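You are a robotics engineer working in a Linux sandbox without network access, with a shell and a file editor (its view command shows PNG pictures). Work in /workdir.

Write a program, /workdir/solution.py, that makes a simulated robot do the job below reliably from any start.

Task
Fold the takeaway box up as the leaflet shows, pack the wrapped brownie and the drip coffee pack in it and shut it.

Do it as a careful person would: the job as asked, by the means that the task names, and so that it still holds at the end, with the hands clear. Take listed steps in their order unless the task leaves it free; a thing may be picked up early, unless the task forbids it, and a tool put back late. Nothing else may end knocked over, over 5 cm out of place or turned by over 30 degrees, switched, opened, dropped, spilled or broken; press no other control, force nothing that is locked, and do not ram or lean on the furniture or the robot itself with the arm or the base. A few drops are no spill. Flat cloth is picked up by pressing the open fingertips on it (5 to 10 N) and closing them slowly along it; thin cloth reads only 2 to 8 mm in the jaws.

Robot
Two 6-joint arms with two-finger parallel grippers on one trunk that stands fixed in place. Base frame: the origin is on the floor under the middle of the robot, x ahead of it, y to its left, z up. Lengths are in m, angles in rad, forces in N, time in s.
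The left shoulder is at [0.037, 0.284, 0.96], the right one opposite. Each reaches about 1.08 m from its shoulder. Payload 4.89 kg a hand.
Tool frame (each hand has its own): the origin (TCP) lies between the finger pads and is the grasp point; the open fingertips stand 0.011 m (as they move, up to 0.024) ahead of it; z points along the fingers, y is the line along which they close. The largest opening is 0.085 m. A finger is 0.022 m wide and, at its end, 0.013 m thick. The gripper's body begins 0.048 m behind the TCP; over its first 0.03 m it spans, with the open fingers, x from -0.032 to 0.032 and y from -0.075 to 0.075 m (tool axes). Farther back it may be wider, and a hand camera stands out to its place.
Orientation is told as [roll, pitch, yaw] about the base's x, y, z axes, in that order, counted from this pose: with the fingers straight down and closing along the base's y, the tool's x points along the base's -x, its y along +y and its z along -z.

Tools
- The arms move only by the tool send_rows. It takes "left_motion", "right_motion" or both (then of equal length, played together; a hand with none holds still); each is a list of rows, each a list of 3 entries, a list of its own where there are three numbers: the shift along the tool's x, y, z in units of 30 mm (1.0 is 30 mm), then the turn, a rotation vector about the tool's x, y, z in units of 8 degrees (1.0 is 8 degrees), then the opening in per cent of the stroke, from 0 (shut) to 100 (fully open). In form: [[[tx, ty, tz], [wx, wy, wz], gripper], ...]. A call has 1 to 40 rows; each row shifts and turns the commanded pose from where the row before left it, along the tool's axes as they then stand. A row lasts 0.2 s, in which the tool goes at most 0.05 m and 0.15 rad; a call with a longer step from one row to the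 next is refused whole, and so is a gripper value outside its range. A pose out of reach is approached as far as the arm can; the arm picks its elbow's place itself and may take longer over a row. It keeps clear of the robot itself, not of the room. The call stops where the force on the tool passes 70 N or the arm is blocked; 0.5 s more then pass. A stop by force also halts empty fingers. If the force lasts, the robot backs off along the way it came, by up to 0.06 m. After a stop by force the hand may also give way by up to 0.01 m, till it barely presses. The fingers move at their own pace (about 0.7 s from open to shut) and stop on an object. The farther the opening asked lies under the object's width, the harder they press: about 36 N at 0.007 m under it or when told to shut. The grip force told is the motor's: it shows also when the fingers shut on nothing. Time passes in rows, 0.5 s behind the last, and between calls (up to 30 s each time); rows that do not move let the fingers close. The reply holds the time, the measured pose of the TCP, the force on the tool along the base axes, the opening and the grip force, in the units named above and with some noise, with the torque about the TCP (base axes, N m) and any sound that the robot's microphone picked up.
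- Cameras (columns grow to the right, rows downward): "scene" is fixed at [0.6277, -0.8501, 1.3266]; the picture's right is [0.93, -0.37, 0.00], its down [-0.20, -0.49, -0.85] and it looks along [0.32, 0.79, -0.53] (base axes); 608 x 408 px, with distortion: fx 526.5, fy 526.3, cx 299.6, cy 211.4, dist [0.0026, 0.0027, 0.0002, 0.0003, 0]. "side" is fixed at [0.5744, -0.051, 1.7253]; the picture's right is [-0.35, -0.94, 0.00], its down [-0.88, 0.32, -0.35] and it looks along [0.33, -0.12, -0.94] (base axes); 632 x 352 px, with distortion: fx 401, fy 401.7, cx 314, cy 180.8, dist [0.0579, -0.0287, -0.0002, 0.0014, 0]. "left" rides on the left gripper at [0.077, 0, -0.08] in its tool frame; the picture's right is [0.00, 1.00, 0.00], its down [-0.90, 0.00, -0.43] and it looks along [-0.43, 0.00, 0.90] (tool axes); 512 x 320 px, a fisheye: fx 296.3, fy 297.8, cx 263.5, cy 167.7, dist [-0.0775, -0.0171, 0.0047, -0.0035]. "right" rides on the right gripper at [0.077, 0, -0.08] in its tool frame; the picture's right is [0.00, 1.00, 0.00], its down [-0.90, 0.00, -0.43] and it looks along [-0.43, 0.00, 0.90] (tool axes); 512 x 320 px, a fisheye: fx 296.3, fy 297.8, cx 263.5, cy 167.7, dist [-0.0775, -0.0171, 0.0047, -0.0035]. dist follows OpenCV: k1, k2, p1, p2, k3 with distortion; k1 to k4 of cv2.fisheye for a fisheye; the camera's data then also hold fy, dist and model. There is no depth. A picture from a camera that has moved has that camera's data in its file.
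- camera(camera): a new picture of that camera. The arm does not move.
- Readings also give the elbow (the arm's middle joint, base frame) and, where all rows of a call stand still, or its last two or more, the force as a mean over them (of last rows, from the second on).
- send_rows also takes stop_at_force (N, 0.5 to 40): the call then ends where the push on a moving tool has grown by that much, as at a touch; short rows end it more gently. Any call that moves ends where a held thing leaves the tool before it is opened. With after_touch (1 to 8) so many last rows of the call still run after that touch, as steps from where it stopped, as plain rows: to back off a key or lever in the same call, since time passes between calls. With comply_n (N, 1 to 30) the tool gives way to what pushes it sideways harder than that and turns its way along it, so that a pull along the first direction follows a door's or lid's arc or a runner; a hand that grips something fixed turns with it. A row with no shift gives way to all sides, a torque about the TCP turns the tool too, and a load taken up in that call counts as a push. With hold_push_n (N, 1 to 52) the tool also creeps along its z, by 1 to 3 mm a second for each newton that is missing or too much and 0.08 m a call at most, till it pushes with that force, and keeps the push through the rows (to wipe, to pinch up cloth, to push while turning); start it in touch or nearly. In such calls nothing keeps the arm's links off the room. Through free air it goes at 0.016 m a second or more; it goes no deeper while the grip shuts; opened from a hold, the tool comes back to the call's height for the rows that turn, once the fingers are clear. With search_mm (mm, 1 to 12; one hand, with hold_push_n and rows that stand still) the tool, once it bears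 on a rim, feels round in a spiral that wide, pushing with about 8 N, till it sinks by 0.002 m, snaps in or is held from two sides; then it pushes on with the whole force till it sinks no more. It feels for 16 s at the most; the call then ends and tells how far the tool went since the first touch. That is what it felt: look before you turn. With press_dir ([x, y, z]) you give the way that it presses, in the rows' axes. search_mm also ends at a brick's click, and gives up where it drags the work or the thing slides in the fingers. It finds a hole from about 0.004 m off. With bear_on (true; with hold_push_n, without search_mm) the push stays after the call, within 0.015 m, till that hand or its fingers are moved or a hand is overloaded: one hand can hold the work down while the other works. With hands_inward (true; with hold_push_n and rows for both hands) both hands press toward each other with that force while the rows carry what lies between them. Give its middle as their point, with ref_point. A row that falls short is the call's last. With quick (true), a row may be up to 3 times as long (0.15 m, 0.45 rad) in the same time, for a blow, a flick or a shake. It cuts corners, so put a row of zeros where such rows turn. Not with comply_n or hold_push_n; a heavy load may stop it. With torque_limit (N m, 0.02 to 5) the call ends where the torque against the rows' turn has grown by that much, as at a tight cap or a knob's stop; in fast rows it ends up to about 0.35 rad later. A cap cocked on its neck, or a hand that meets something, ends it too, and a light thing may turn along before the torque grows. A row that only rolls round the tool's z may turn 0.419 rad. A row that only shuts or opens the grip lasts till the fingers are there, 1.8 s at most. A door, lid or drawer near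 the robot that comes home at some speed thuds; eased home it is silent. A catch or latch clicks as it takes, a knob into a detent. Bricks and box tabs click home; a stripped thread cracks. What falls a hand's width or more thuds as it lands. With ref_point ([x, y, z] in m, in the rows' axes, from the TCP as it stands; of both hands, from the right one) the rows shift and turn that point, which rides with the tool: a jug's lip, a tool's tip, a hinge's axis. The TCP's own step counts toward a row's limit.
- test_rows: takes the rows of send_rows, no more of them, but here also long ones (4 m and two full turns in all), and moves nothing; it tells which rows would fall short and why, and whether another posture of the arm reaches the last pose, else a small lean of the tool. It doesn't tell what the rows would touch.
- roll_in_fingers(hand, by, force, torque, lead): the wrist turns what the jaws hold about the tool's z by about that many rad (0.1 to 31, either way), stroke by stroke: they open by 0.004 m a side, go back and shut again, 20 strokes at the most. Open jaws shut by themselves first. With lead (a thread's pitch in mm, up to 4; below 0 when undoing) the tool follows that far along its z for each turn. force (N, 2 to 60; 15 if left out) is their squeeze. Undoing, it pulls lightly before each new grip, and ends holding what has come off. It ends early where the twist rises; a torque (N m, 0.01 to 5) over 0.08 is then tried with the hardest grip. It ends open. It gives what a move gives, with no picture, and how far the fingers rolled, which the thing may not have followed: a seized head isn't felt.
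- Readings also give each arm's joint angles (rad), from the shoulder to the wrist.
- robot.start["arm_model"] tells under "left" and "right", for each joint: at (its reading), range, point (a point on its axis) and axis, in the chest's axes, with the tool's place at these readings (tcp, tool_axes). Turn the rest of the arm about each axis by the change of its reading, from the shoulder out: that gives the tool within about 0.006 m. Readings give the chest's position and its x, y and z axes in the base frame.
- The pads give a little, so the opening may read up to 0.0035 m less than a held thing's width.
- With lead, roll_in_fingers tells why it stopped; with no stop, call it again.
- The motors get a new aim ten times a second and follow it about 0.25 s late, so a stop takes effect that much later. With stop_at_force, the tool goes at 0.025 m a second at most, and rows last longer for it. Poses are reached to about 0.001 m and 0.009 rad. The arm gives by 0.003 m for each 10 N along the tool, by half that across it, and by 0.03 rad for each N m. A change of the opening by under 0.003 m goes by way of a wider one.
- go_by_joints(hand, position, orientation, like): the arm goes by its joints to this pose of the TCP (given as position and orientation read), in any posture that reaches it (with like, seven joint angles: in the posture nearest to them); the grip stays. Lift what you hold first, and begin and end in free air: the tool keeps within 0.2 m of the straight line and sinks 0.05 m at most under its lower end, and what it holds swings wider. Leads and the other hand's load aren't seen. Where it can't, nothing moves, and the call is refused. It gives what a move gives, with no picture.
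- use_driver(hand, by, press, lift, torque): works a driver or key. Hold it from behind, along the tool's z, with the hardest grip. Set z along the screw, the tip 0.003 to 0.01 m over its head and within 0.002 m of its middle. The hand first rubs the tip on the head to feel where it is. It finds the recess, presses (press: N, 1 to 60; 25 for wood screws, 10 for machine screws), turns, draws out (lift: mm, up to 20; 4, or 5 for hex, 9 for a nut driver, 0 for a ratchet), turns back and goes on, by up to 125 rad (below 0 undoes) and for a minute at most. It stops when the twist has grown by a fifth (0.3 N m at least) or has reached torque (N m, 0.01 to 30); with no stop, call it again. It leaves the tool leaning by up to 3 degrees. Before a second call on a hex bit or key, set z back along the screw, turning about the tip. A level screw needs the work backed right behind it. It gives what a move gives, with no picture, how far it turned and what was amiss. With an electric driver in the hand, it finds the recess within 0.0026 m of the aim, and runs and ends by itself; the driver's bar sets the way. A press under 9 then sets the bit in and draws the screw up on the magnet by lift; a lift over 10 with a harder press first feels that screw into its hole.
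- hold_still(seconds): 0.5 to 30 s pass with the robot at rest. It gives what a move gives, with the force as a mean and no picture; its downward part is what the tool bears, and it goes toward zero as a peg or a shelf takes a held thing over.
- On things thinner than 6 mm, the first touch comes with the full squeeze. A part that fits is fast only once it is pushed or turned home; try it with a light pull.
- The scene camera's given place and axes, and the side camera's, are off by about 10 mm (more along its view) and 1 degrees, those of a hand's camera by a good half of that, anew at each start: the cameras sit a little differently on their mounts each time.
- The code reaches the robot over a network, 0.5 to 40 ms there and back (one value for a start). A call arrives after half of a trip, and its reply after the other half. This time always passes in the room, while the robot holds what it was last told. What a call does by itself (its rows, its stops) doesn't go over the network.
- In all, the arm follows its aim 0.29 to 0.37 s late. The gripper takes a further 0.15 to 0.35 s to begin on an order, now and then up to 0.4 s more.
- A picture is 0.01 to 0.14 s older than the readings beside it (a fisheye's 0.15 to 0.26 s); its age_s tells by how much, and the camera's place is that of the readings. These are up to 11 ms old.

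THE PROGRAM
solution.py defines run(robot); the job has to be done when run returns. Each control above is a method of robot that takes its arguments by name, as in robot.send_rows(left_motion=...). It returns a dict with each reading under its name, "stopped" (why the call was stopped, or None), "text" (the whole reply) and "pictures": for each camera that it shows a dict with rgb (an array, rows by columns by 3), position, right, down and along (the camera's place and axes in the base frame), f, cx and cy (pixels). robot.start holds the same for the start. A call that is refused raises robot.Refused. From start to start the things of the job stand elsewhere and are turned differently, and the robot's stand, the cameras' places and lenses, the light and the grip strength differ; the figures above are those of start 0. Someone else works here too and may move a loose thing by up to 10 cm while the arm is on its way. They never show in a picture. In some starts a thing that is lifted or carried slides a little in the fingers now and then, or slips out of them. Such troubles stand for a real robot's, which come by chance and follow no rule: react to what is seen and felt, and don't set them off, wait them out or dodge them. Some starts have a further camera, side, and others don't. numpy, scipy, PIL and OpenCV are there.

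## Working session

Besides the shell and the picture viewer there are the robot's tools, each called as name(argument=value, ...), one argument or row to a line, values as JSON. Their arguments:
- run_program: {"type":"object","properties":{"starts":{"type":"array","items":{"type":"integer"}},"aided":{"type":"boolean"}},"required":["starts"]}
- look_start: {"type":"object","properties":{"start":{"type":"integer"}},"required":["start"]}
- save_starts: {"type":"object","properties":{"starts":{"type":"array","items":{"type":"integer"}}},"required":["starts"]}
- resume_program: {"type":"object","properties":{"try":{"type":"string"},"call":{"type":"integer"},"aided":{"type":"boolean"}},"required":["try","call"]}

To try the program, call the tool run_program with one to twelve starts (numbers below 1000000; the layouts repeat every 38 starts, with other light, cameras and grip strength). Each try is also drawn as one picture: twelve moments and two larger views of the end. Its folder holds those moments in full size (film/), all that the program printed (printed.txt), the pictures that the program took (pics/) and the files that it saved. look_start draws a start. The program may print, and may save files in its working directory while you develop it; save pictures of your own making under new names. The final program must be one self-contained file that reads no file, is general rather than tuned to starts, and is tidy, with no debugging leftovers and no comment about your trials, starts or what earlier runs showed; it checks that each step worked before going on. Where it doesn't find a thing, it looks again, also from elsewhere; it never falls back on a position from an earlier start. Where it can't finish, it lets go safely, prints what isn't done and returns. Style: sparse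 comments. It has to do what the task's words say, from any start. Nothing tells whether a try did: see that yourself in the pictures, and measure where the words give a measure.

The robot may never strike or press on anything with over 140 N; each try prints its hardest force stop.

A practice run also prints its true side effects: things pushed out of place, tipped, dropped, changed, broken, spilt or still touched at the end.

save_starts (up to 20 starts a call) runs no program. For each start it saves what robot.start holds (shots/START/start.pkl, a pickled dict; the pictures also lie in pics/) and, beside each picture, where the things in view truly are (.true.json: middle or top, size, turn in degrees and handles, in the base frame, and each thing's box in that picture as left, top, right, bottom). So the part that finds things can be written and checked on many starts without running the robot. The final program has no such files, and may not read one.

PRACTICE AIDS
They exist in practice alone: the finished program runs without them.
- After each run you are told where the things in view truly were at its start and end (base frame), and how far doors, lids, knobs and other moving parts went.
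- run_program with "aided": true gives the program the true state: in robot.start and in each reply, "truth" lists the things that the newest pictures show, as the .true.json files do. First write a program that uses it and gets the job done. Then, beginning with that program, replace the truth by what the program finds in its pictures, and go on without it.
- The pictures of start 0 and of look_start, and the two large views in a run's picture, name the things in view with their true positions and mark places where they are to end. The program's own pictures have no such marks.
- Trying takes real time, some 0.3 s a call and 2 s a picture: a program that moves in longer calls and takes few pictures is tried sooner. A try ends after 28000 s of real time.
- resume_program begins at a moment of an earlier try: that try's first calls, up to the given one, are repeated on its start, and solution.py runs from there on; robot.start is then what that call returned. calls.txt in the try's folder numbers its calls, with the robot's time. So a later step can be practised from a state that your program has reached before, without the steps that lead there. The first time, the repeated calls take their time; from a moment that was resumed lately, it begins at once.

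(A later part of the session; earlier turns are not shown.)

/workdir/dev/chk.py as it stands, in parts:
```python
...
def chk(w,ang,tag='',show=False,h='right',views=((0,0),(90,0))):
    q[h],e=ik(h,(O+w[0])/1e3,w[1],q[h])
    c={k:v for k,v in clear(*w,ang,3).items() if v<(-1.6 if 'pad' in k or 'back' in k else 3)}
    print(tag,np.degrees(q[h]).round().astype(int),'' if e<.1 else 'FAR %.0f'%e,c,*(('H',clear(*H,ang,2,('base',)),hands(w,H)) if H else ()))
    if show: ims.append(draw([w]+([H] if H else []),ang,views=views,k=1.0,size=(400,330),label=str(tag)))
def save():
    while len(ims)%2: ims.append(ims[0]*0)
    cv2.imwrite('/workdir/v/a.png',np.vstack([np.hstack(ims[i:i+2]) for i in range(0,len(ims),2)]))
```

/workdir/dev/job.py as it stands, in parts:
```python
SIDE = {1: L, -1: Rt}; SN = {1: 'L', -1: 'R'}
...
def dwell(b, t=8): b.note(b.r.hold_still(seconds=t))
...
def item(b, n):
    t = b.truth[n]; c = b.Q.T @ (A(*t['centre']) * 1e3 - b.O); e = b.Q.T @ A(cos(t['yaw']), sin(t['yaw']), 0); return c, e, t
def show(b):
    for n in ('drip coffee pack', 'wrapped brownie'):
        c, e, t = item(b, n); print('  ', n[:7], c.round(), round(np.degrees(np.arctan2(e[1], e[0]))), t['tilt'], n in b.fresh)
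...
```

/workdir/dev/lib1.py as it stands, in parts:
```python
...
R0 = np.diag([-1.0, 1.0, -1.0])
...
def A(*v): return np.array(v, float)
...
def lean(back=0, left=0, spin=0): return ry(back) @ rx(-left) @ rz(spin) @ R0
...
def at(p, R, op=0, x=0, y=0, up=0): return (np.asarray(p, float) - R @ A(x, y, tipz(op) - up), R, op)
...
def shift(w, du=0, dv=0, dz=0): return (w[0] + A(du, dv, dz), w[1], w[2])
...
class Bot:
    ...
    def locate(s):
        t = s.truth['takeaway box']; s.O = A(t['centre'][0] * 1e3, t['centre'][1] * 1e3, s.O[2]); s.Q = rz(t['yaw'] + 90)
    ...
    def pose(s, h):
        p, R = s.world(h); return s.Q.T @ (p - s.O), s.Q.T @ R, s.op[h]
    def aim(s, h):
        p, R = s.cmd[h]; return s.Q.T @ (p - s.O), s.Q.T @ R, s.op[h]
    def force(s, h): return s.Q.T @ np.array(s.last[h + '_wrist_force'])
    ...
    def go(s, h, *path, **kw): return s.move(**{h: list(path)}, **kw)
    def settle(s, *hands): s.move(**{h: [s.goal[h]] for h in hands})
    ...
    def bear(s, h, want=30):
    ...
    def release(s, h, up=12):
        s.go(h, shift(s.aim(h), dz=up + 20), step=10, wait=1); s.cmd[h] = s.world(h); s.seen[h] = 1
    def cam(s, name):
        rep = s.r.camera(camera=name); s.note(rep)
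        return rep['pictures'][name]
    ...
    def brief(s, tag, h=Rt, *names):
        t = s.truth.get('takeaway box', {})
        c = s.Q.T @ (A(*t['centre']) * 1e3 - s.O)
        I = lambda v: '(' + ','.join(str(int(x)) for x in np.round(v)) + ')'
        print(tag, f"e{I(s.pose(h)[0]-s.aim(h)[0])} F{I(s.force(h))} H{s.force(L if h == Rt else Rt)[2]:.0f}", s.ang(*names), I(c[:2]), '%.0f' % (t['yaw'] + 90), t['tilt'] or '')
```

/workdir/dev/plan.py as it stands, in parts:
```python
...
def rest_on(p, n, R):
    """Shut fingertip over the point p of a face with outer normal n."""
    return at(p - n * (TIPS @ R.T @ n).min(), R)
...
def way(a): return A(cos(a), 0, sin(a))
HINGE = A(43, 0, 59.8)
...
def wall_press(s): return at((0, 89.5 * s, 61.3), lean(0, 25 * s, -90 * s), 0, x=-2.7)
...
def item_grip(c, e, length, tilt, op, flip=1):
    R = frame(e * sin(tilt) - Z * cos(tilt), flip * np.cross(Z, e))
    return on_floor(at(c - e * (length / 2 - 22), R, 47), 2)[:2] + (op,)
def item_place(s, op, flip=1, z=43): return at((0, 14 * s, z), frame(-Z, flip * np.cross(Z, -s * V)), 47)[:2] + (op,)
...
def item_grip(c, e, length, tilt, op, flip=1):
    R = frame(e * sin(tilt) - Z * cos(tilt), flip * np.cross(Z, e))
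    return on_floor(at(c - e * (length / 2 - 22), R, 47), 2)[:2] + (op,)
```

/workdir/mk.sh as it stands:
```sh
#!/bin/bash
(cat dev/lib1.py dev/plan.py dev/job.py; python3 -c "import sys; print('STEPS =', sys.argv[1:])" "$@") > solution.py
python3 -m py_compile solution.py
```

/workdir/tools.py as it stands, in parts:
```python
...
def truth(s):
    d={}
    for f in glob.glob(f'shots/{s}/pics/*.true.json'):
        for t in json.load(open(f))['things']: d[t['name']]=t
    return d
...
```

```bash
cd /workdir; cat runs/058*/printed.txt; cat runs/058*/calls.txt | tail -30; ls runs/058*/ runs/058*/pics runs/058*/film; cat dev/model.py dev/chk.py; cat tools.py
```

```text
-- probe(b,-1,"drip coffee pack",28) 548.0
{'name': 'drip coffee pack', 'centre': [0.905, -0.25, 0.756], 'size': [0.095, 0.048, 0.016], 'yaw': -167.0, 'tilt': 0, 'foot_top_z': [0.748, 0.764]}
52 0.0543 4.5 [ 1.2  3.2 17. ] [ 174.9 -179.2    8. ]
48 0.0511 6.0 [-0.4  5.9 18.3] [ 174.9 -179.2    8. ]
44 0.0442 5.5 [-1.   5.8 18. ] [ 176.6 -187.3    8. ]
40 0.044 6.2 [-2.3  6.3 18.3] [ 177.6 -187.3    8. ]
   (false loss) stopped in row 6 (right hand): the
36 0.0408 1.1 [0.2 2.1 5.8] [ 174.  -203.2    8. ]
0 0.03 19.3 [-0.6  0.6  6.1] [ 173.9 -206.2    8. ]
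-- probe(b,1,"wrapped brownie",18) 578.2
{'name': 'wrapped brownie', 'centre': [0.856, 0.251, 0.756], 'size': [0.075, 0.046, 0.017], 'yaw': 109.0, 'tilt': 0, 'foot_top_z': [0.748, 0.765]}
52 0.0529 0.0 [-0.2  0.1  0.2] [164.1 285.4   8. ]
48 0.0489 0.1 [-0.7  0.5 -0.6] [164.1 285.4   8. ]
44 0.0431 1.2 [-0.2 -0.6  0. ] [165.  284.4   8. ]
40 0.0397 4.3 [0.3 1.8 2.8] [165.  284.4   8. ]
   (false loss) stopped in row 6 (left hand): the 
36 0.0367 1.2 [-0.  -0.2  0.2] [165.  283.4   8. ]
0 0.02 29.3 [ 0.7 -0.3  3.5] [165.  283.4   8. ]
-- depth(b) 602.8
48 55 [-0.  0. -0.] [0. 0. 1.] 0 lid=-54 B=91 F=91
48 50 [ 1. -0.  0.] [0. 0. 1.] 0 lid=-54 B=91 F=91
48 45 [-1.  0.  0.] [0. 0. 1.] 0 lid=-54 B=91 F=91
48 40 [-1. -1.  0.] [0. 0. 1.] 0 lid=-54 B=91 F=91
48 35 [-0. -0. -1.] [0. 0. 2.] 1 lid=-54 B=91 F=91
48 30 [1. 0. 2.] [0. 0. 4.] 3 lid=-58 B=91 F=91
48 25 [ 1. -1.  4.] [-1.  1.  5.] 4 lid=-66 B=91 F=91
   (false loss) stopped in row 3 (right hand): the
55 55 [ 0. -1. -0.] [0. 0. 1.] 0 lid=-54 B=91 F=91
55 50 [-0. -1. -1.] [0. 0. 1.] 0 lid=-54 B=91 F=91
55 45 [-0. -0.  0.] [0. 0. 1.] 0 lid=-54 B=91 F=91
55 40 [-0.  1.  4.] [0. 0. 1.] 0 lid=-54 B=91 F=91
55 35 [-1.  0.  0.] [-1.   0.1  2. ] 0 lid=-53 B=88 F=91
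55 30 [1. 0. 3.] [-1.   0.1  2. ] 0 lid=-58 B=88 F=91
55 25 [1. 1. 4.] [-1.   0.1  2. ] 0 lid=-67 B=88 F=91
   (false loss) stopped in row 2 (right hand): the
278 596.6 s send_rows
279 598.4 s send_rows
280 601.2 s send_rows
281 602.8 s send_rows
282 606.6 s send_rows
283 607.5 s send_rows
284 607.5 s camera
285 609.2 s send_rows
286 610.2 s send_rows
287 611.2 s send_rows
288 612.2 s send_rows
289 613.2 s send_rows
290 614.4 s send_rows
291 615.4 s send_rows
292 617.9 s send_rows
293 618.9 s send_rows
294 620.3 s send_rows
295 621.7 s send_rows
296 622.5 s send_rows
297 622.5 s camera
298 624.1 s send_rows
299 625.1 s send_rows
300 626.2 s send_rows
301 627.2 s send_rows
302 628.2 s send_rows
303 629.2 s send_rows
304 630.2 s send_rows
305 632.3 s send_rows
306 633.9 s send_rows
307 635.5 s send_rows
runs/058_start2/:
calls.txt
film
film.png
pics
printed.txt
solution.py

runs/058_start2/film:
00_548s.png
01_548s.png
02_578s.png
03_578s.png
04_578s.png
05_608s.png
06_608s.png
07_623s.png
08_623s.png
09_623s.png
10_636s.png
11_636s.png

runs/058_start2/pics:
305_right.json
305_right.png
306_side.json
306_side.png
320_side.json
320_side.png
335_scene.json
335_scene.png
348_scene.json
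348_scene.png
"""Offline geometry (mm, box frame): panels, gripper boxes, IK, clearance, drawing."""
import pickle, numpy as np, cv2
from scipy.spatial.transform import Rotation as Rot
from scipy.optimize import least_squares
exec(open('/workdir/dev/lib0.py').read().split('class Bot')[0])
def mir(P,su=1,sv=1): return [(su*a,sv*b) for a,b in P]
PAN={}
def panel(n,par,piv,ax,poly): PAN[n]=(par,A(piv[0],piv[1],1.5),A(*ax),np.array(poly,float))
panel('base',None,(0,0),(1,0,0),[(-44,-88),(44,-88),(44,88),(-44,88)])
panel('F','base',(-44,0),(0,1,0),[(-44,-86.5),(-102.3,-86.5),(-102.3,86.5),(-44,86.5)])
panel('B','base',(44,0),(0,-1,0),[(44,-86.5),(102,-86.5),(102,86.5),(44,86.5)])
panel('lid','B',(102,0),(0,-1,0),[(102,-78),(186.5,-78),(186.5,78),(102,78)])
panel('flap','lid',(186.5,0),(0,-1,0),[(186.5,-73),(222,-73),(233,-66),(238,-53),(238,53),(233,66),(222,73),(186.5,73)])
for s,n in ((1,'L'),(-1,'R')):
    ear=[(46.5,85),(100.5,85),(100,101),(84,125.5),(46.5,125.5)]
    panel('eF'+n,'F',(0,85*s),(s,0,0),mir(ear,-1,s)); panel('eB'+n,'B',(0,85*s),(s,0,0),mir(ear,1,s))
    panel('o'+n,'base',(0,88*s),(s,0,0),mir([(-45.5,88),(45.5,88),(45.5,146.3),(-45.5,146.3)],1,s))
    panel('t'+n,'o'+n,(0,146.3*s),(s,0,0),mir([(-42,146.3),(42,146.3),(42,153),(-42,153)],1,s))
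    panel('i'+n,'t'+n,(0,153*s),(s,0,0),mir([(-41.5,153),(41.5,153),(38.5,209.5),(-38.5,209.5)],1,s))
    panel('w'+n,'lid',(0,77*s),(s,0,0),mir([(104,77),(179,77),(163,127),(150,125),(128,113),(111,95)],1,s))
def poses(ang):
    T={}
    for n,(par,piv,ax,poly) in PAN.items():
        R=Rot.from_rotvec(ax*np.radians(ang.get(n,0))).as_matrix(); t=piv-R@piv
        if par: Rp,tp=T[par]; R,t=Rp@R,Rp@t+tp
        T[n]=(R,t)
    return T
_S={}
def samples(n,st=3):
    if n not in _S:
        p=PAN[n][3]; o=[]
        for a,b in zip(p,np.roll(p,-1,0)):
            k=int(np.linalg.norm(b-a)/2)+1; o+=list(a+(b-a)*np.arange(k)[:,None]/k)
        lo,hi=p.min(0),p.max(0)
        o+=[(x,y) for x in np.arange(lo[0],hi[0],st) for y in np.arange(lo[1],hi[1],st) if cv2.pointPolygonTest(p.astype(np.float32),(float(x),float(y)),False)>0]
        o=np.array(o); _S[n]=np.c_[o,np.full(len(o),1.5)]
    return _S[n]
def tipz(op): return np.interp(op,[0,20.6,42.9,64,85],[23.9,24.0,22.0,17.9,10.9])
def hand_boxes(op):
    h=op/2; t=tipz(op); B={}
    for s,n in ((1,'+'),(-1,'-')):
        def bx(k,x,y0,y1,z0,z1): B[k+n]=(A(-x,min(s*y0,s*y1),z0),A(x,max(s*y0,s*y1),z1))
        bx('pad',11,h,h+6.35,t-37.5,t); bx('back',9,h+6.35,h+13,t-37.5,t-4)
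        bx('fol',13.5,h+6,h+34,t-62,t-30); bx('kn',19,10,h+20,-80,t-40); bx('cpl',9,30,63+op/7,-90,-42)
    B['palm']=(A(-32,-42,-100),A(32,42,-48)); B['body']=(A(-40,-40,-200),A(40,40,-100)); B['wrist']=(A(-50,-50,-290),A(50,50,-190))
    B['cam']=(A(30,-22,-125),A(96,22,-78)); B['side']=(A(-58,-25,-125),A(-30,25,-80))
    return B
def boxdist(P,lo,hi):
    d=np.maximum(lo-P,P-hi); return np.linalg.norm(np.maximum(d,0),axis=1)+np.minimum(d.max(1),0)
def hand_pts(op,st=8):
    o=[]
    for lo,hi in hand_boxes(op).values():
        g=np.stack(np.meshgrid(*[np.linspace(a,b,int((b-a)/st)+2) for a,b in zip(lo,hi)],indexing='ij'),-1).reshape(-1,3)
        o.append(g[((g==lo)|(g==hi)).any(1)])
    return np.vstack(o)
def clear(tcp,R,op,ang,lim=4,skip=()):
    out={}; T=poses(ang); B=hand_boxes(op)
    for n,(Rp,tp) in T.items():
        if n in skip: continue
        P=(samples(n)@Rp.T+tp-tcp)@R
        for k,(lo,hi) in B.items():
            d=boxdist(P,lo,hi).min()-1.5
            if d<lim: out[n+':'+k]=round(float(d),1)
    for k,(lo,hi) in B.items():
        z=tcp[2]+np.minimum(R[2]*lo,R[2]*hi).sum()
        if z<lim and k[:3]!='pad': out['board:'+k]=round(float(z),1)
    return out
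def hands(a,b):
    P=(hand_pts(a[2])@a[1].T+a[0]-b[0])@b[1]
    return min((round(float(boxdist(P,lo,hi).min()),1),k) for k,(lo,hi) in hand_boxes(b[2]).items())
ARM=pickle.load(open('/workdir/shots/2/start.pkl','rb'))['arm_model']
J=[0,1,3,4,5,6]
def fk(h,q):
    m=ARM[h]; R=np.eye(3); t=np.zeros(3); pts=[]
    for j,a in zip(J,q):
        p=A(*m['point'][j]); pts.append(R@p+t+A(0,0,.96))
        Rj=Rot.from_rotvec(unit(m['axis'][j])*(a-m['at'][j])).as_matrix()
        t=R@(p-Rj@p)+t; R=R@Rj
    return R@A(*m['tcp'])+t+A(0,0,.96),R@np.array(m['tool_axes']).T,np.array(pts)
def ik(h,p,R,q0=None):
    m=ARM[h]; rg=np.array(m['range'])[J]
    q0=np.array(m['at'])[J] if q0 is None else q0
    def f(q):
        a,b,_=fk(h,q); return np.r_[a-p,0.2*Rot.from_matrix(b@R.T).as_rotvec()]
    r=least_squares(f,q0,bounds=(rg[:,0],rg[:,1]),max_nfev=60)
    return r.x,np.linalg.norm(r.fun)*1000
def draw(items,ang,views=((0,0),(90,0),(0,90)),k=1.1,size=(520,420),label=''):
    """items: [(tcp,R,op)], views: (azimuth, elevation); azimuth 0 looks along +u"""
    out=[]
    for az,el in views:
        V=rz(az)@ry(el); fw,lf,upv=V.T
        pr=lambda P:np.c_[size[0]/2-k*(P@lf),size[1]*(0.88 if el<60 else 0.5)-k*(P@upv)]
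        im=np.full((size[1],size[0],3),255,np.uint8); F=[]
        for n,(Rp,tp) in poses(ang).items():
            p=PAN[n][3]; P=np.c_[p,np.full(len(p),1.5)]@Rp.T+tp; F.append((P,(150,90,0)))
        for (tcp,R,op),c in zip(items,((200,0,0),(0,0,200),(0,140,0))):
            for lo,hi in hand_boxes(op).values():
                F.append((np.array([[x,y,z] for x in (lo[0],hi[0]) for y in (lo[1],hi[1]) for z in (lo[2],hi[2])])@R.T+tcp,c))
        for P,c in F:
            hll=cv2.convexHull((pr(P)*16).astype(np.int32)); o=im.copy(); cv2.fillConvexPoly(o,hll,c,cv2.LINE_AA,4); im=cv2.addWeighted(im,.88,o,.12,0); cv2.polylines(im,[hll],True,c,1,cv2.LINE_AA,4)
        cv2.putText(im,label,(4,14),0,.5,(0,0,0),1); out.append(im)
    return np.hstack(out)
import sys; sys.path[:0]=['/workdir','/workdir/dev']
from model import *
exec(open('/workdir/dev/lib1.py').read()); exec(open('/workdir/dev/plan.py').read())
O=A(700,-40,748); q={'left':None,'right':None}; ims=[]; H=None
def chk(w,ang,tag='',show=False,h='right',views=((0,0),(90,0))):
    q[h],e=ik(h,(O+w[0])/1e3,w[1],q[h])
    c={k:v for k,v in clear(*w,ang,3).items() if v<(-1.6 if 'pad' in k or 'back' in k else 3)}
    print(tag,np.degrees(q[h]).round().astype(int),'' if e<.1 else 'FAR %.0f'%e,c,*(('H',clear(*H,ang,2,('base',)),hands(w,H)) if H else ()))
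    if show: ims.append(draw([w]+([H] if H else []),ang,views=views,k=1.0,size=(400,330),label=str(tag)))
def save():
    while len(ims)%2: ims.append(ims[0]*0)
    cv2.imwrite('/workdir/v/a.png',np.vstack([np.hstack(ims[i:i+2]) for i in range(0,len(ims),2)]))
import json, pickle, glob, os
import numpy as np, cv2
from PIL import Image
def truth(s):
    d={}
    for f in glob.glob(f'shots/{s}/pics/*.true.json'):
        for t in json.load(open(f))['things']: d[t['name']]=t
    return d
def up(path,out,k=2,crop=None):
    im=Image.open(path)
    if crop: im=im.crop(crop)
    im.resize((int(im.width*k),int(im.height*k)),Image.LANCZOS).save(out)
def sheet(paths,out,cols=3,k=1.0):
    ims=[Image.open(p).convert('RGB') if isinstance(p,str) else Image.fromarray(p) for p in paths]
    w=max(i.width for i in ims); h=max(i.height for i in ims)
    w=int(w*k);h=int(h*k)
    S=Image.new('RGB',(w*cols,h*((len(ims)+cols-1)//cols)))
    for n,i in enumerate(ims):
        S.paste(i.resize((int(i.width*k),int(i.height*k)),Image.LANCZOS),(n%cols*w,n//cols*h))
    S.save(out)
def loadpic(path):
    c=json.load(open(path.replace('.png','.json')))
    for k in ('position','right','down','along','dist'): c[k]=np.array(c[k],float)
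    c['rgb']=np.array(Image.open(path).convert('RGB'))
    return c
def project(c,P):
    P=np.asarray(P,float); d=P-c['position']
    x,y,z=d@c['right'],d@c['down'],d@c['along']
    k=c['dist']
    if c['model']=='fisheye':
        r=np.hypot(x,y)+1e-12; t=np.arctan2(r,z); t2=t*t
        s=t*(1+t2*(k[0]+t2*(k[1]+t2*(k[2]+t2*k[3]))))/r
        s=np.where(t<1.15,s,1e3)
        a,b=x*s,y*s
    else:
        a,b=x/z,y/z; r2=a*a+b*b; s=1+r2*(k[0]+r2*(k[1]+r2*k[4]))
        a,b=a*s+2*k[2]*a*b+k[3]*(r2+2*a*a), b*s+k[2]*(r2+2*b*b)+2*k[3]*a*b
    return np.stack([c['f']*a+c['cx'],c['fy']*b+c['cy']],-1)
def ortho(c,o,ex,ey,xr,yr,res):
    xs=np.arange(xr[0],xr[1],res); ys=np.arange(yr[0],yr[1],res)
    P=np.asarray(o)+xs[None,:,None]*np.asarray(ex)+ys[:,None,None]*np.asarray(ey)
    uv=project(c,P).astype(np.float32)
    return cv2.remap(c['rgb'],uv[...,0],uv[...,1],cv2.INTER_CUBIC)
def grid(im,xr,yr,res,st=0.01):
    im=im.copy()
    o=im.copy()
    for x in np.arange(np.ceil(xr[0]/st)*st,xr[1],st):
        i=int(round((x-xr[0])/res)); cv2.line(o,(i,0),(i,im.shape[0]),(0,0,255),1)
    for y in np.arange(np.ceil(yr[0]/st)*st,yr[1],st):
        i=int(round((y-yr[0])/res)); cv2.line(o,(0,i),(im.shape[1],i),(0,0,255),1)
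    im=cv2.addWeighted(im,0.75,o,0.25,0)
    for x in np.arange(np.ceil(xr[0]/st/2)*st*2,xr[1],2*st):
        cv2.putText(im,'%d'%round(x*1000),(int((x-xr[0])/res)-10,12),0,0.4,(255,255,255),1)
    for y in np.arange(np.ceil(yr[0]/st/2)*st*2,yr[1],2*st):
        cv2.putText(im,'%d'%round(y*1000),(0,int((y-yr[0])/res)+4),0,0.4,(255,255,255),1)
    return im
```

View /workdir/runs/057_start2/film.png

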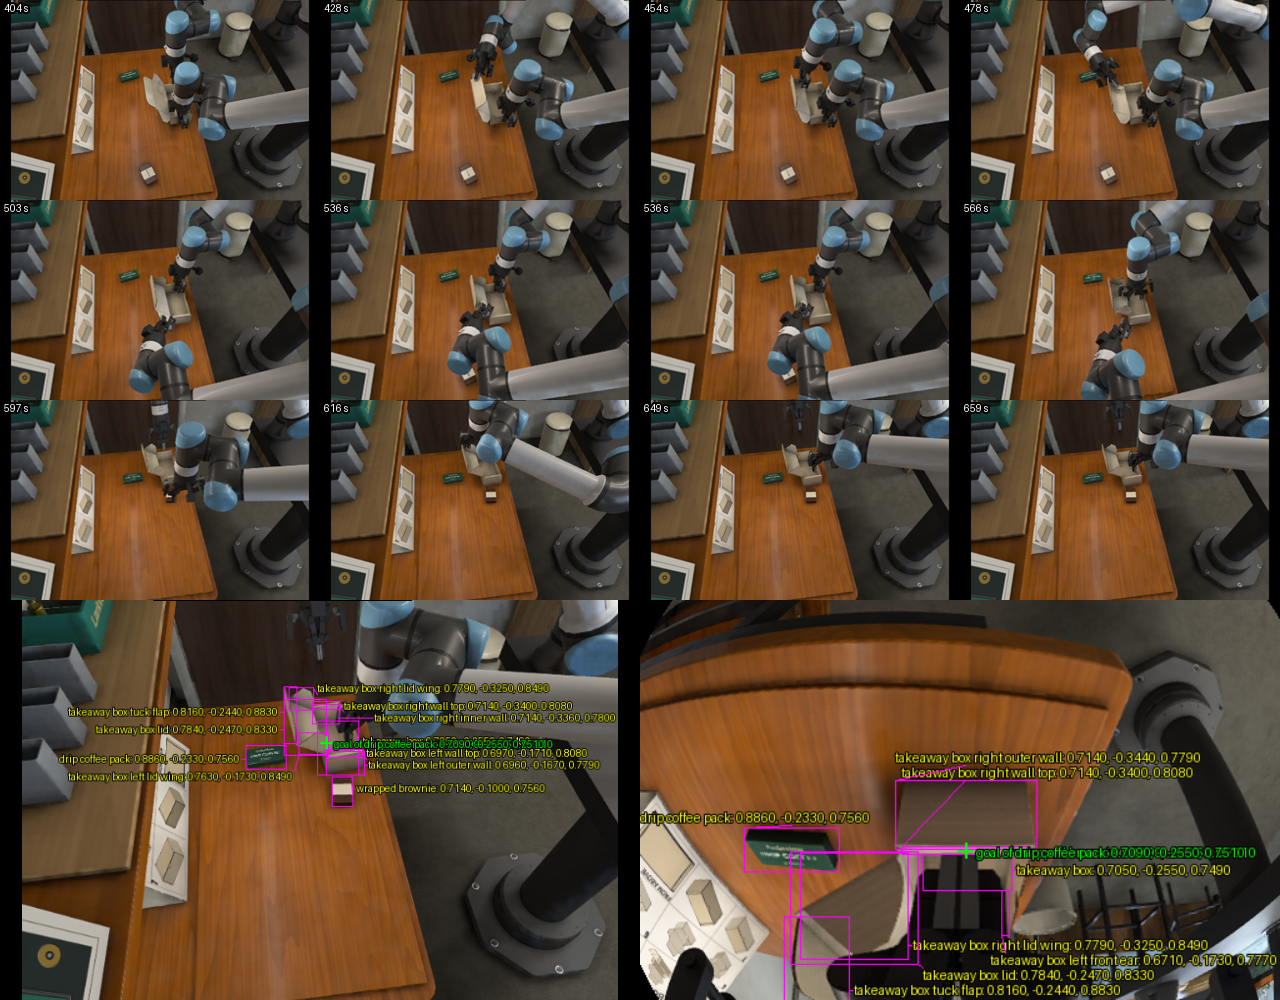

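```bash
cd /workdir; cat >> dev/job.py <<'EOF'
def pack(b, s, n, tilt, z=46):
    h = SIDE[s]; b.cam('side'); b.locate(); p = b.aim(h); b.go(h, shift(p, dz=max(0, 200 - p[0][2])))
    for up in (170, 90, 45):
        c, e, t = item(b, n); length, width = t['size'][0] * 1e3, t['size'][1] * 1e3
        if e @ (c - b.Q.T @ (A(60, 420 * s, 0) - b.O)) < 0: e = -e
        G = lambda op: item_grip(c, e, length, tilt, op, 1)
        b.go(h, shift(G(75), dz=up)); b.settle(h); print(up, c, item(b, n)[0], b.force(h))
    b.go(h, G(75), step=6, stop_at_force=5); b.go(h, G(width - 5), wait=5); print('grip', b.last[h + '_opening'], b.last[h + '_grasp_force'], b.force(h))
    b.carrying = True; P = lambda op, z=43: item_place(s, op, 1, z)
    b.go(h, shift(G(width - 5), dz=60), shift(G(width - 5), dz=130), shift(P(width - 5, 150), dv=110 * s), P(width - 5, 140), P(width - 5, 75), step=25); b.settle(h); b.cam(h); show(b)
    b.go(h, P(width - 5, z), step=4, stop_at_force=2.5); b.brief(f'down {b.pose(h)[0][2] - 21.3:.1f}', h, 'lid'); show(b)
    b.carrying = False; w = b.aim(h); b.go(h, (w[0], w[1], width + 5), wait=5); b.brief('open', h, 'lid'); show(b)
    b.go(h, shift(b.aim(h), dz=30), step=6); b.go(h, shift(b.aim(h), dz=90)); b.cam(h); b.brief('out', h, 'lid'); show(b)
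    b.go(h, shift(b.aim(h), dv=300 * s, du=-80))
def away(b):
    for s in (1, -1):
        h = SIDE[s]; p = b.aim(h); b.go(h, shift(p, dz=max(0, 200 - p[0][2])), at((-80, 320 * s, 190), R0, 60))
EOF
./mk.sh 'away(b)' 'pack(b,-1,"drip coffee pack",28)' 'pack(b,1,"wrapped brownie",18)' 'shut(b,1)'
```

```text
(no output)
```

resume_program(
  try="056_start2",
  call=255,
  aided=true,
)

```text
start 2: the program ran to its end; ended at 683 s after 71 calls; force stops 0; side effects: none; picture: runs/059_start2/film.png
truly, at the start (base frame, m): takeaway box middle [0.75, -0.04, 0.749], turned -90.0 degrees; wrapped brownie middle [0.855, 0.251, 0.756], turned 109.0 degrees; takeaway box inside top [0.754, -0.04, 0.751], turned -90.0 degrees; drip coffee pack middle [0.904, -0.25, 0.756], turned -167.0 degrees; takeaway box left inner wall middle [0.75, 0.141, 0.749], turned to -0.0 degrees (shut 90.0, open 0.0); takeaway box left wall top middle [0.75, 0.11, 0.749], turned to -0.0 degrees (shut 90.0, open 0.0); takeaway box left front ear middle [0.679, 0.064, 0.749], turned to -0.0 degrees (shut 90.0, open 0.0); takeaway box right inner wall middle [0.75, -0.221, 0.749], turned to -0.0 degrees (shut 90.0, open 0.0); takeaway box left outer wall middle [0.75, 0.078, 0.749], turned to 0.0 degrees (shut 90.0, open 0.0); takeaway box right front ear middle [0.679, -0.144, 0.749], turned to -0.0 degrees (shut 90.0, open 0.0); takeaway box right wall top middle [0.75, -0.19, 0.749], turned to -0.0 degrees (shut 90.0, open 0.0); takeaway box right outer wall middle [0.75, -0.158, 0.749], turned to 0.0 degrees (shut 90.0, open 0.0); takeaway box left back ear middle [0.821, 0.064, 0.749], turned to 0.0 degrees (shut 90.0, open 0.0); takeaway box right back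 ear middle [0.821, -0.144, 0.749], turned to 0.0 degrees (shut 90.0, open 0.0); takeaway box front wall middle [0.677, -0.04, 0.749], turned to 0.0 degrees (shut 90.0, open 0.0); takeaway box left lid wing middle [0.894, 0.058, 0.749], turned to 0.0 degrees (shut 90.0, open 0.0)
truly, at the end (base frame, m): takeaway box middle [0.7, -0.035, 0.749], turned -88.0 degrees; wrapped brownie middle [0.7, -0.032, 0.759], turned 92.0 degrees; takeaway box inside top [0.704, -0.035, 0.751], turned -88.0 degrees; drip coffee pack middle [0.884, -0.221, 0.756], turned -172.0 degrees; takeaway box right wall top middle [0.703, -0.12, 0.808], turned to 81.9 degrees (shut 90.0, open 0.0); takeaway box left lid wing middle [0.696, 0.041, 0.818], turned to 93.6 degrees (shut 90.0, open 0.0); takeaway box right lid wing middle [0.7, -0.111, 0.818], turned to 92.3 degrees (shut 90.0, open 0.0); takeaway box left wall top middle [0.698, 0.05, 0.808], turned to 85.4 degrees (shut 90.0, open 0.0); takeaway box right outer wall middle [0.703, -0.124, 0.779], turned to 89.6 degrees (shut 90.0, open 0.0); takeaway box right inner wall middle [0.703, -0.116, 0.78], turned to 97.3 degrees (shut 90.0, open 0.0); takeaway box left outer wall middle [0.698, 0.053, 0.779], turned to 89.5 degrees (shut 90.0, open 0.0); takeaway box left inner wall middle [0.698, 0.046, 0.78], turned to 93.8 degrees (shut 90.0, open 0.0); takeaway box tuck flap middle [0.652, -0.036, 0.855], turned to 51.3 degrees (shut 90.0, open 0.0); takeaway box lid middle [0.71, -0.035, 0.834], turned to 49.8 degrees (shut 90.0, open 0.0); takeaway box front wall middle [0.657, -0.036, 0.778], turned to 91.2 degrees (shut 90.0, open 0.0); takeaway box back wall middle [0.744, -0.034, 0.779], turned to 91.3 degrees (shut 90.0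, open 0.0)
truly, parts that move: takeaway box left inner wall turns from 90 (shut) to 0 (open) degrees: -0 at the start, -0 to 93.8 on the way, 93.8 at the end; takeaway box left wall top turns from 90 (shut) to 0 (open) degrees: -0 at the start, -0 to 85.4 on the way, 85.4 at the end; takeaway box left front ear turns from 90 (shut) to 0 (open) degrees: -0 at the start, -0 to -0 on the way, -0 at the end; takeaway box right inner wall turns from 90 (shut) to 0 (open) degrees: -0 at the start, -0 to 97.7 on the way, 97.3 at the end; takeaway box left outer wall turns from 90 (shut) to 0 (open) degrees: 0 at the start, 0 to 89.5 on the way, 89.5 at the end; takeaway box right front ear turns from 90 (shut) to 0 (open) degrees: -0 at the start, -0 to 89.4 on the way, 89.4 at the end; takeaway box right wall top turns from 90 (shut) to 0 (open) degrees: -0 at the start, -0 to 81.9 on the way, 81.9 at the end; takeaway box right outer wall turns from 90 (shut) to 0 (open) degrees: 0 at the start, 0 to 90.4 on the way, 89.6 at the end
0.6 -0.2]
grip 0.0466 4.9 [ 0.8  4.3 16.9]
   drip co [ 176. -188.    8.] -174 0 True
   wrapped [164. 284.   8.] 107 0 True
down 46.1 e(0,0,0) F(-1,-1,0) H0 lid=-54 (0,-1) 2 
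   drip co [ 176. -188.    8.] -174 0 True
   wrapped [164. 284.   8.] 107 0 True
open e(0,0,0) F(1,1,0) H-0 lid=-54 (0,-1) 2 
   drip co [ 176. -188.    8.] -174 0 True
   wrapped [164. 284.   8.] 107 0 True
out e(1,1,2) F(0,0,0) H0 lid=-54 (0,-1) 2 
   drip co [ 176. -188.    8.] -174 0 True
   wrapped [164. 284.   8.] 107 0 True
-- pack(b,1,"wrapped brownie",18) 583.6
170 [164.1 285.4   8. ] [164.1 285.4   8. ] [0.1 0.1 0.4]
90 [164.1 285.4   8. ] [164.1 285.4   8. ] [-0.3 -0.2  1. ]
45 [164.1 285.4   8. ] [164.1 285.4   8. ] [-0.1 -0.1 -0.7]
grip 0.0413 2.3 [-0.5  0.9  2.3]
   drip co [ 176. -187.    8.] -174 0 True
   wrapped [-1. -1. 73.] 90 18 True
down 46.3 e(0,0,0) F(0,0,0) H-0 lid=-54 (0,0) 2 
   drip co [ 176. -187.    8.] -174 0 True
   wrapped [-0. -2. 45.] 90 18 True
open e(0,0,0) F(0,0,0) H-0 lid=-54 (0,0) 2 
   drip co [ 176. -187.    8.] -174 0 True
   wrapped [-1.  4. 11.] 90 0 True
out e(1,0,1) F(0,1,-1) H-0 lid=-54 (0,0) 2 
   drip co [ 176. -187.    8.] -174 0 True
   wrapped [-1.  4. 11.] 90 0 True
-- shut(b,1) 612.5
held e(0,0,0) F(1,-1,29) H-0 wL=94 wR=92 flap=56 lid=-54 (0,0) 2 
110 e(0,0,-1) F(0,1,0) H29 wL=94 wR=92 flap=68 lid=19 (0,1) 2 
rest e(-1,-1,0) F(0,0,0) H29 wL=94 wR=92 flap=57 lid=5 (0,1) 2 
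(110, 80) e(1,0,0) F(0,-1,2) H29 wL=94 wR=92 flap=66 lid=25 (0,1) 2 
(125, 100) e(-2,0,0) F(-4,1,3) H29 wL=94 wR=92 flap=85 lid=41 (0,1) 2 
(135, 112) e(-3,0,-1) F(-4,-1,4) H30 wL=94 wR=92 flap=100 lid=54 (0,1) 2 
(143, 114) e(-2,0,-2) F(-4,1,2) H28 wL=94 wR=92 flap=90 lid=68 (0,1) 2 
(150, 113) e(-2,0,0) F(-4,-1,2) H28 wL=94 wR=92 flap=77 lid=78 (0,1) 2 
(155, 109) e(0,0,4) F(-2,1,7) H28 wL=94 wR=92 flap=71 lid=81 (0,1) 2 
open e(2,0,0) F(3,0,2) H29 wL=94 wR=92 flap=58 lid=66 (0,2) 2 
168 e(1,0,1) F(2,1,3) H29 wL=94 wR=92 flap=58 lid=72 (0,2) 2 
174 e(1,-2,1) F(1,2,4) H29 wL=94 wR=92 flap=57 lid=79 (0,2) 2 
180 e(0,-1,1) F(1,-1,4) H29 wL=94 wR=92 flap=57 lid=85 (0,2) 2 
186 e(1,-1,4) F(1,-2,7) H29 wL=94 wR=92 flap=55 lid=85 (0,2) 2 
192 e(3,-1,6) F(3,-3,11) H28 wL=94 wR=92 flap=53 lid=85 (0,2) 2 
up e(0,0,0) F(0,-1,0) H29 wL=94 wR=92 flap=51 lid=65 (0,2) 2 
end e(2,1,-1) F(-1,1,0) H0 wL=94 wR=92 flap=51 lid=50 (-2,5) 2 
end e(2,1,-1) F(0,0,0) H0 wL=94 wR=92 flap=51 lid=50 (-2,5) 2 
   drip co [ 176. -187.    8.] -174 0 True
   wrapped [-2.  8. 11.] 90 0 True
```

```bash
cd /workdir; head -12 runs/059*/printed.txt; ls runs/059*/film runs/059*/pics
```

```text
-- away(b) 548.0
-- pack(b,-1,"drip coffee pack",28) 553.6
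170 [ 195.5 -218.     8. ] [ 195.5 -218.     8. ] [ 0.7 -0.3 -0.2]
90 [ 195.5 -218.     8. ] [ 195.5 -218.     8. ] [-0.1  0.5 -0.2]
45 [ 195.5 -218.     8. ] [ 167.5 -161.9    8. ] [ 0.4  0.6 -0.2]
grip 0.0466 4.9 [ 0.8  4.3 16.9]
   drip co [ 176. -188.    8.] -174 0 True
   wrapped [164. 284.   8.] 107 0 True
down 46.1 e(0,0,0) F(-1,-1,0) H0 lid=-54 (0,-1) 2 
   drip co [ 176. -188.    8.] -174 0 True
   wrapped [164. 284.   8.] 107 0 True
open e(0,0,0) F(1,1,0) H-0 lid=-54 (0,-1) 2 
runs/059_start2/film:
00_548s.png
01_578s.png
02_578s.png
03_609s.png
04_609s.png
05_638s.png
06_638s.png
07_672s.png
08_672s.png
09_672s.png
10_672s.png
11_683s.png

runs/059_start2/pics:
305_right.json
305_right.png
308_side.json
308_side.png
320_right.json
320_right.png
326_right.json
326_right.png
328_side.json
328_side.png
340_left.json
340_left.png
346_left.json
346_left.png
348_side.json
348_side.png
359_scene.json
359_scene.png
378_scene.json
378_scene.png
```

View /workdir/runs/059_start2/film.png

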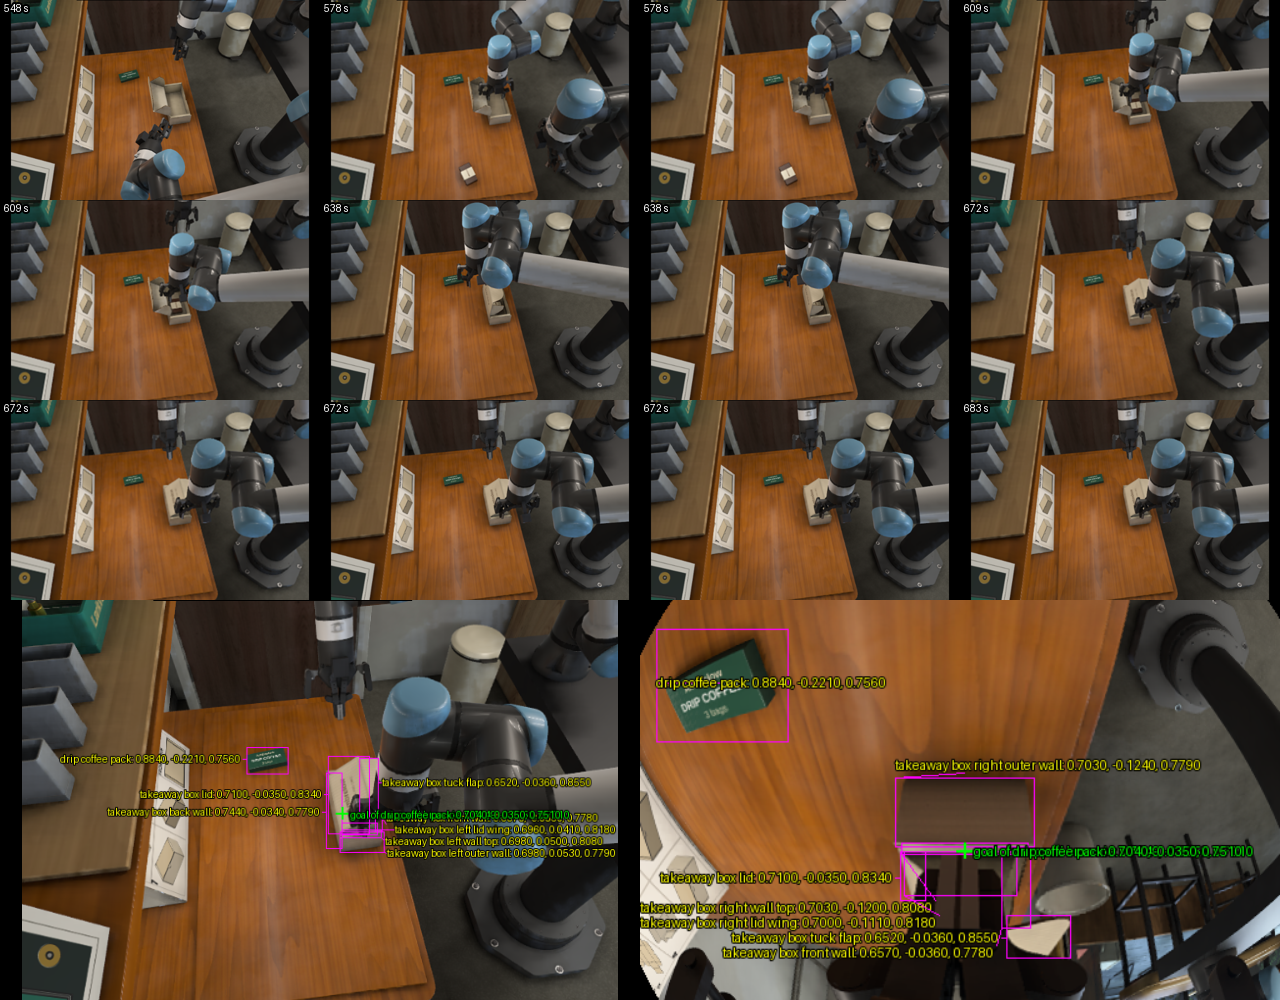

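```bash
cd /workdir; tail -8 runs/059*/calls.txt; cat >> dev/plan.py <<'EOF'
def flap_tip(u, z, tilt, lap=9, v=25): return at((u, v, z), lean(tilt), 0, x=-11, up=lap)
def flap_face(a, f, reach=38, tilt=-12, v=25):
    m = way(a + f - 90)
    return rest_on(HINGE + 84.5 * way(a) + reach * way(a + f) + 1.5 * m + v * V, m, lean(tilt))
def lid_top(a, reach=70, v=25):
    m = way(a - 90)
    return rest_on(HINGE + reach * way(a) + 1.5 * m + v * V, m, lean(0))
def chain(u, z):
    d = A(u, 0, z) - HINGE; r = np.linalg.norm(d)
    return np.degrees(np.arctan2(d[2], d[0]) % (2 * np.pi) - np.arccos((r * r + 84.5**2 - 51.5**2) / (169 * r))), 180 - np.degrees(np.arccos((84.5**2 + 51.5**2 - r * r) / (169 * 51.5)))
EOF
cat > dev/e25.py <<'EOF'
exec(open('/workdir/dev/chk.py').read())
T=dict(F=91,B=91,eFL=90,eFR=90,eBL=90,eBR=90,oL=90,oR=90,tL=85,tR=85,iL=95,iR=95,wL=92,wR=92)
H=wall_press(-1)
for u,z,t in ((-72,98,22),(-62,88,15),(-50,78,8),(-38,73,0),(-25,73,-6),(-15,73,-14)):
    a,f=chain(u,z); chk(flap_tip(u-1,z,t),{**T,'lid':a-91,'flap':f},(u,round(a),round(f)),u in(-72,-15),'left',views=((90,0),))
for a,f in ((135,80),(137,100),(141,116),(150,112),(153,109)):
    chk(flap_face(a,f),{**T,'lid':a-91,'flap':f},(a,f),a in (135,153),'left',views=((90,0),))
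for a,f in ((150,107),(165,97),(180,90)):
    chk(lid_top(a),{**T,'lid':a-91,'flap':f},(a,f),a in (150,180),'left',views=((90,0),))
save()
EOF
python3 dev/e25.py
```

```text
319 655.4 s send_rows
320 663.9 s hold_still
321 665.5 s send_rows
322 668.4 s send_rows
323 670.0 s send_rows
324 672.0 s send_rows
325 672.0 s camera
326 682.6 s hold_still
(-72, 141, 56) [24 47 63 89 81 22]  {} H {'oR:pad+': 0.5, 'oR:pad-': 0.5, 'tR:pad+': 0.5, 'tR:pad-': 0.5} (48.1, 'side')
(-62, 138, 77) [24 44 68 99 84 24]  {} H {'oR:pad+': 0.5, 'oR:pad-': 0.5, 'tR:pad+': 0.5, 'tR:pad-': 0.5} (47.8, 'side')
(-50, 136, 95) [ 25  43  73 109  87  25]  {} H {'oR:pad+': 0.5, 'oR:pad-': 0.5, 'tR:pad+': 0.5, 'tR:pad-': 0.5} (47.3, 'side')
(-38, 135, 111) [ 26  42  79 121  90  26]  {} H {'oR:pad+': 0.5, 'oR:pad-': 0.5, 'tR:pad+': 0.5, 'tR:pad-': 0.5} (48.0, 'side')
(-25, 132, 125) [ 26  41  82 128  93  26]  {'flap:kn+': 2.6, 'flap:kn-': 2.6} H {'oR:pad+': 0.5, 'oR:pad-': 0.5, 'tR:pad+': 0.5, 'tR:pad-': 0.5} (47.4, 'side')
(-15, 130, 136) [ 27  41  86 139  96  27]  {'flap:kn+': 1.7, 'flap:kn-': 1.7} H {'oR:pad+': 0.5, 'oR:pad-': 0.5, 'tR:pad+': 0.5, 'tR:pad-': 0.5} (49.1, 'side')
(135, 80) [ 28  36  87 134  96  27]  {} H {'oR:pad+': 0.5, 'oR:pad-': 0.5, 'tR:pad+': 0.5, 'tR:pad-': 0.5} (55.8, 'side')
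(137, 100) [ 28  37  87 135  96  27]  {} H {'oR:pad+': 0.5, 'oR:pad-': 0.5, 'tR:pad+': 0.5, 'tR:pad-': 0.5} (55.0, 'side')
(141, 116) [ 28  38  87 136  96  27]  {} H {'oR:pad+': 0.5, 'oR:pad-': 0.5, 'tR:pad+': 0.5, 'tR:pad-': 0.5} (53.7, 'side')
(150, 112) [ 28  39  88 138  96  27]  {} H {'oR:pad+': 0.5, 'oR:pad-': 0.5, 'tR:pad+': 0.5, 'tR:pad-': 0.5} (56.5, 'palm')
(153, 109) [ 28  39  89 138  96  27]  {} H {'oR:pad+': 0.5, 'oR:pad-': 0.5, 'tR:pad+': 0.5, 'tR:pad-': 0.5} (57.1, 'palm')
(150, 107) [ 25  43  70 113  90  25]  {} H {'oR:pad+': 0.5, 'oR:pad-': 0.5, 'tR:pad+': 0.5, 'tR:pad-': 0.5} (45.3, 'side')
(165, 97) [ 25  43  73 116  90  25]  {} H {'oR:pad+': 0.5, 'oR:pad-': 0.5, 'tR:pad+': 0.5, 'tR:pad-': 0.5} (45.4, 'side')
(180, 90) [ 25  44  75 119  90  25]  {} H {'oR:pad+': 0.5, 'oR:pad-': 0.5, 'tR:pad+': 0.5, 'tR:pad-': 0.5} (45.4, 'side')
```

View /workdir/v/a.png

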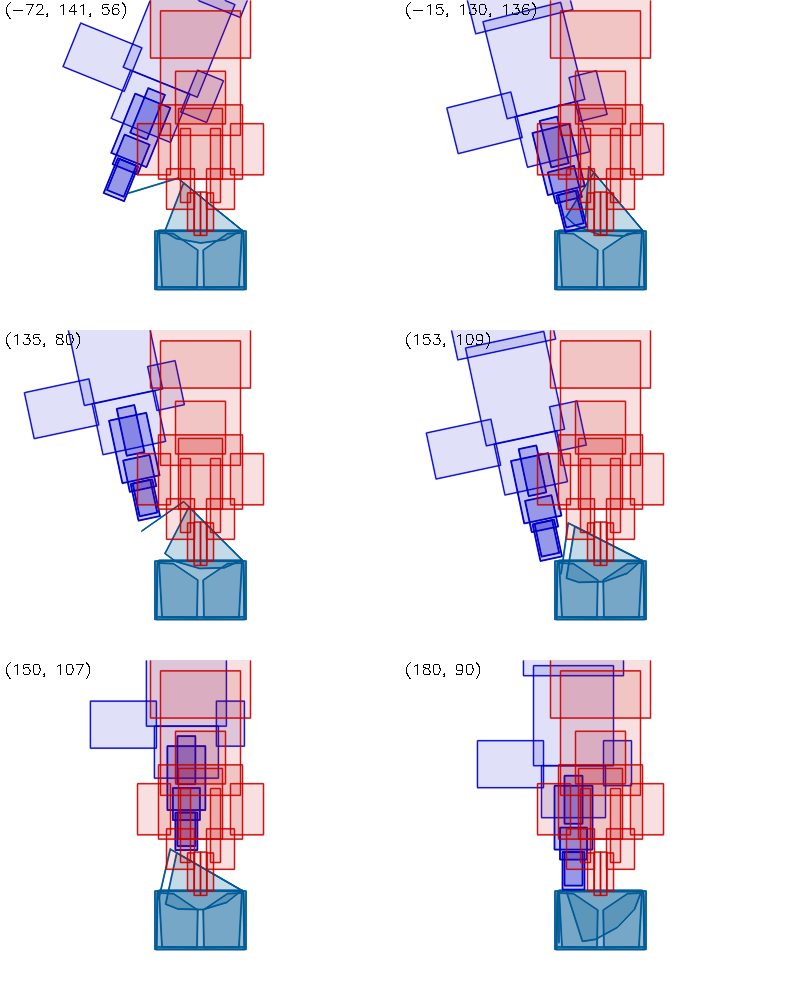

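```bash
cd /workdir; cat >> dev/job.py <<'EOF'
def tuck(b, s):
    h, g = SIDE[s], SIDE[-s]; N = ('lid', 'flap'); b.cam('side'); b.locate()
    b.go(h, shift(b.aim(h), du=-100, dv=30))
    w = wall_press(-s); b.go(g, shift(w, dv=-50 * s, dz=80), shift(w, dz=8)); b.settle(g); b.bear(g, 30); b.brief('held', g, *N); b.locate()
    w = flap_tip(-85, 98, 22)
    b.go(h, shift(w, du=-20, dz=50), w); b.settle(h); b.cam('scene')
    for k in ((-72, 97, 22), (-62, 88, 15), (-50, 78, 8), (-38, 73, 0), (-25, 73, -6), (-15, 73, -14)):
        b.go(h, flap_tip(*k), step=5); b.brief(f'{k} {A(*chain(*k[:2]))}', h, *N)
    dwell(b)
    b.go(h, flap_tip(-30, 73, -8), flap_tip(-50, 78, -5), flap_tip(-75, 85, -10), step=5); b.brief('off', h, *N)
    a, f = 91 + b.truth['lid']['now'], b.truth['flap']['now']
    b.go(h, shift(flap_face(a, f - 15), du=-15, dz=10), flap_face(a, f - 10))
    for k in ((a, f), (137, 100), (140, 116), (146, 116), (150, 113), (153, 110)):
        b.go(h, flap_face(*k), step=4); b.brief(str(k), h, *N)
    b.go(h, shift(b.aim(h), du=-12), step=4); b.brief('off', h, *N)
    b.go(h, shift(b.aim(h), du=-5, dz=55), lid_top(140))
    for a in (150, 160, 170, 175, 178, 181, 184):
        b.go(h, lid_top(a), step=4); b.brief(str(a), h, *N)
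    b.go(h, shift(b.aim(h), dz=20), step=4); b.brief('up', h, *N); b.go(h, shift(b.aim(h), dz=60), shift(b.aim(h), dv=150 * s, dz=100))
    b.release(g); b.go(g, shift(b.aim(g), dv=-80 * s, dz=60)); b.cam('scene'); b.brief('end', h, *N); dwell(b, 10); b.brief('end', h, *N)
EOF
./mk.sh 'tuck(b,1)'
```

```text
(no output)
```

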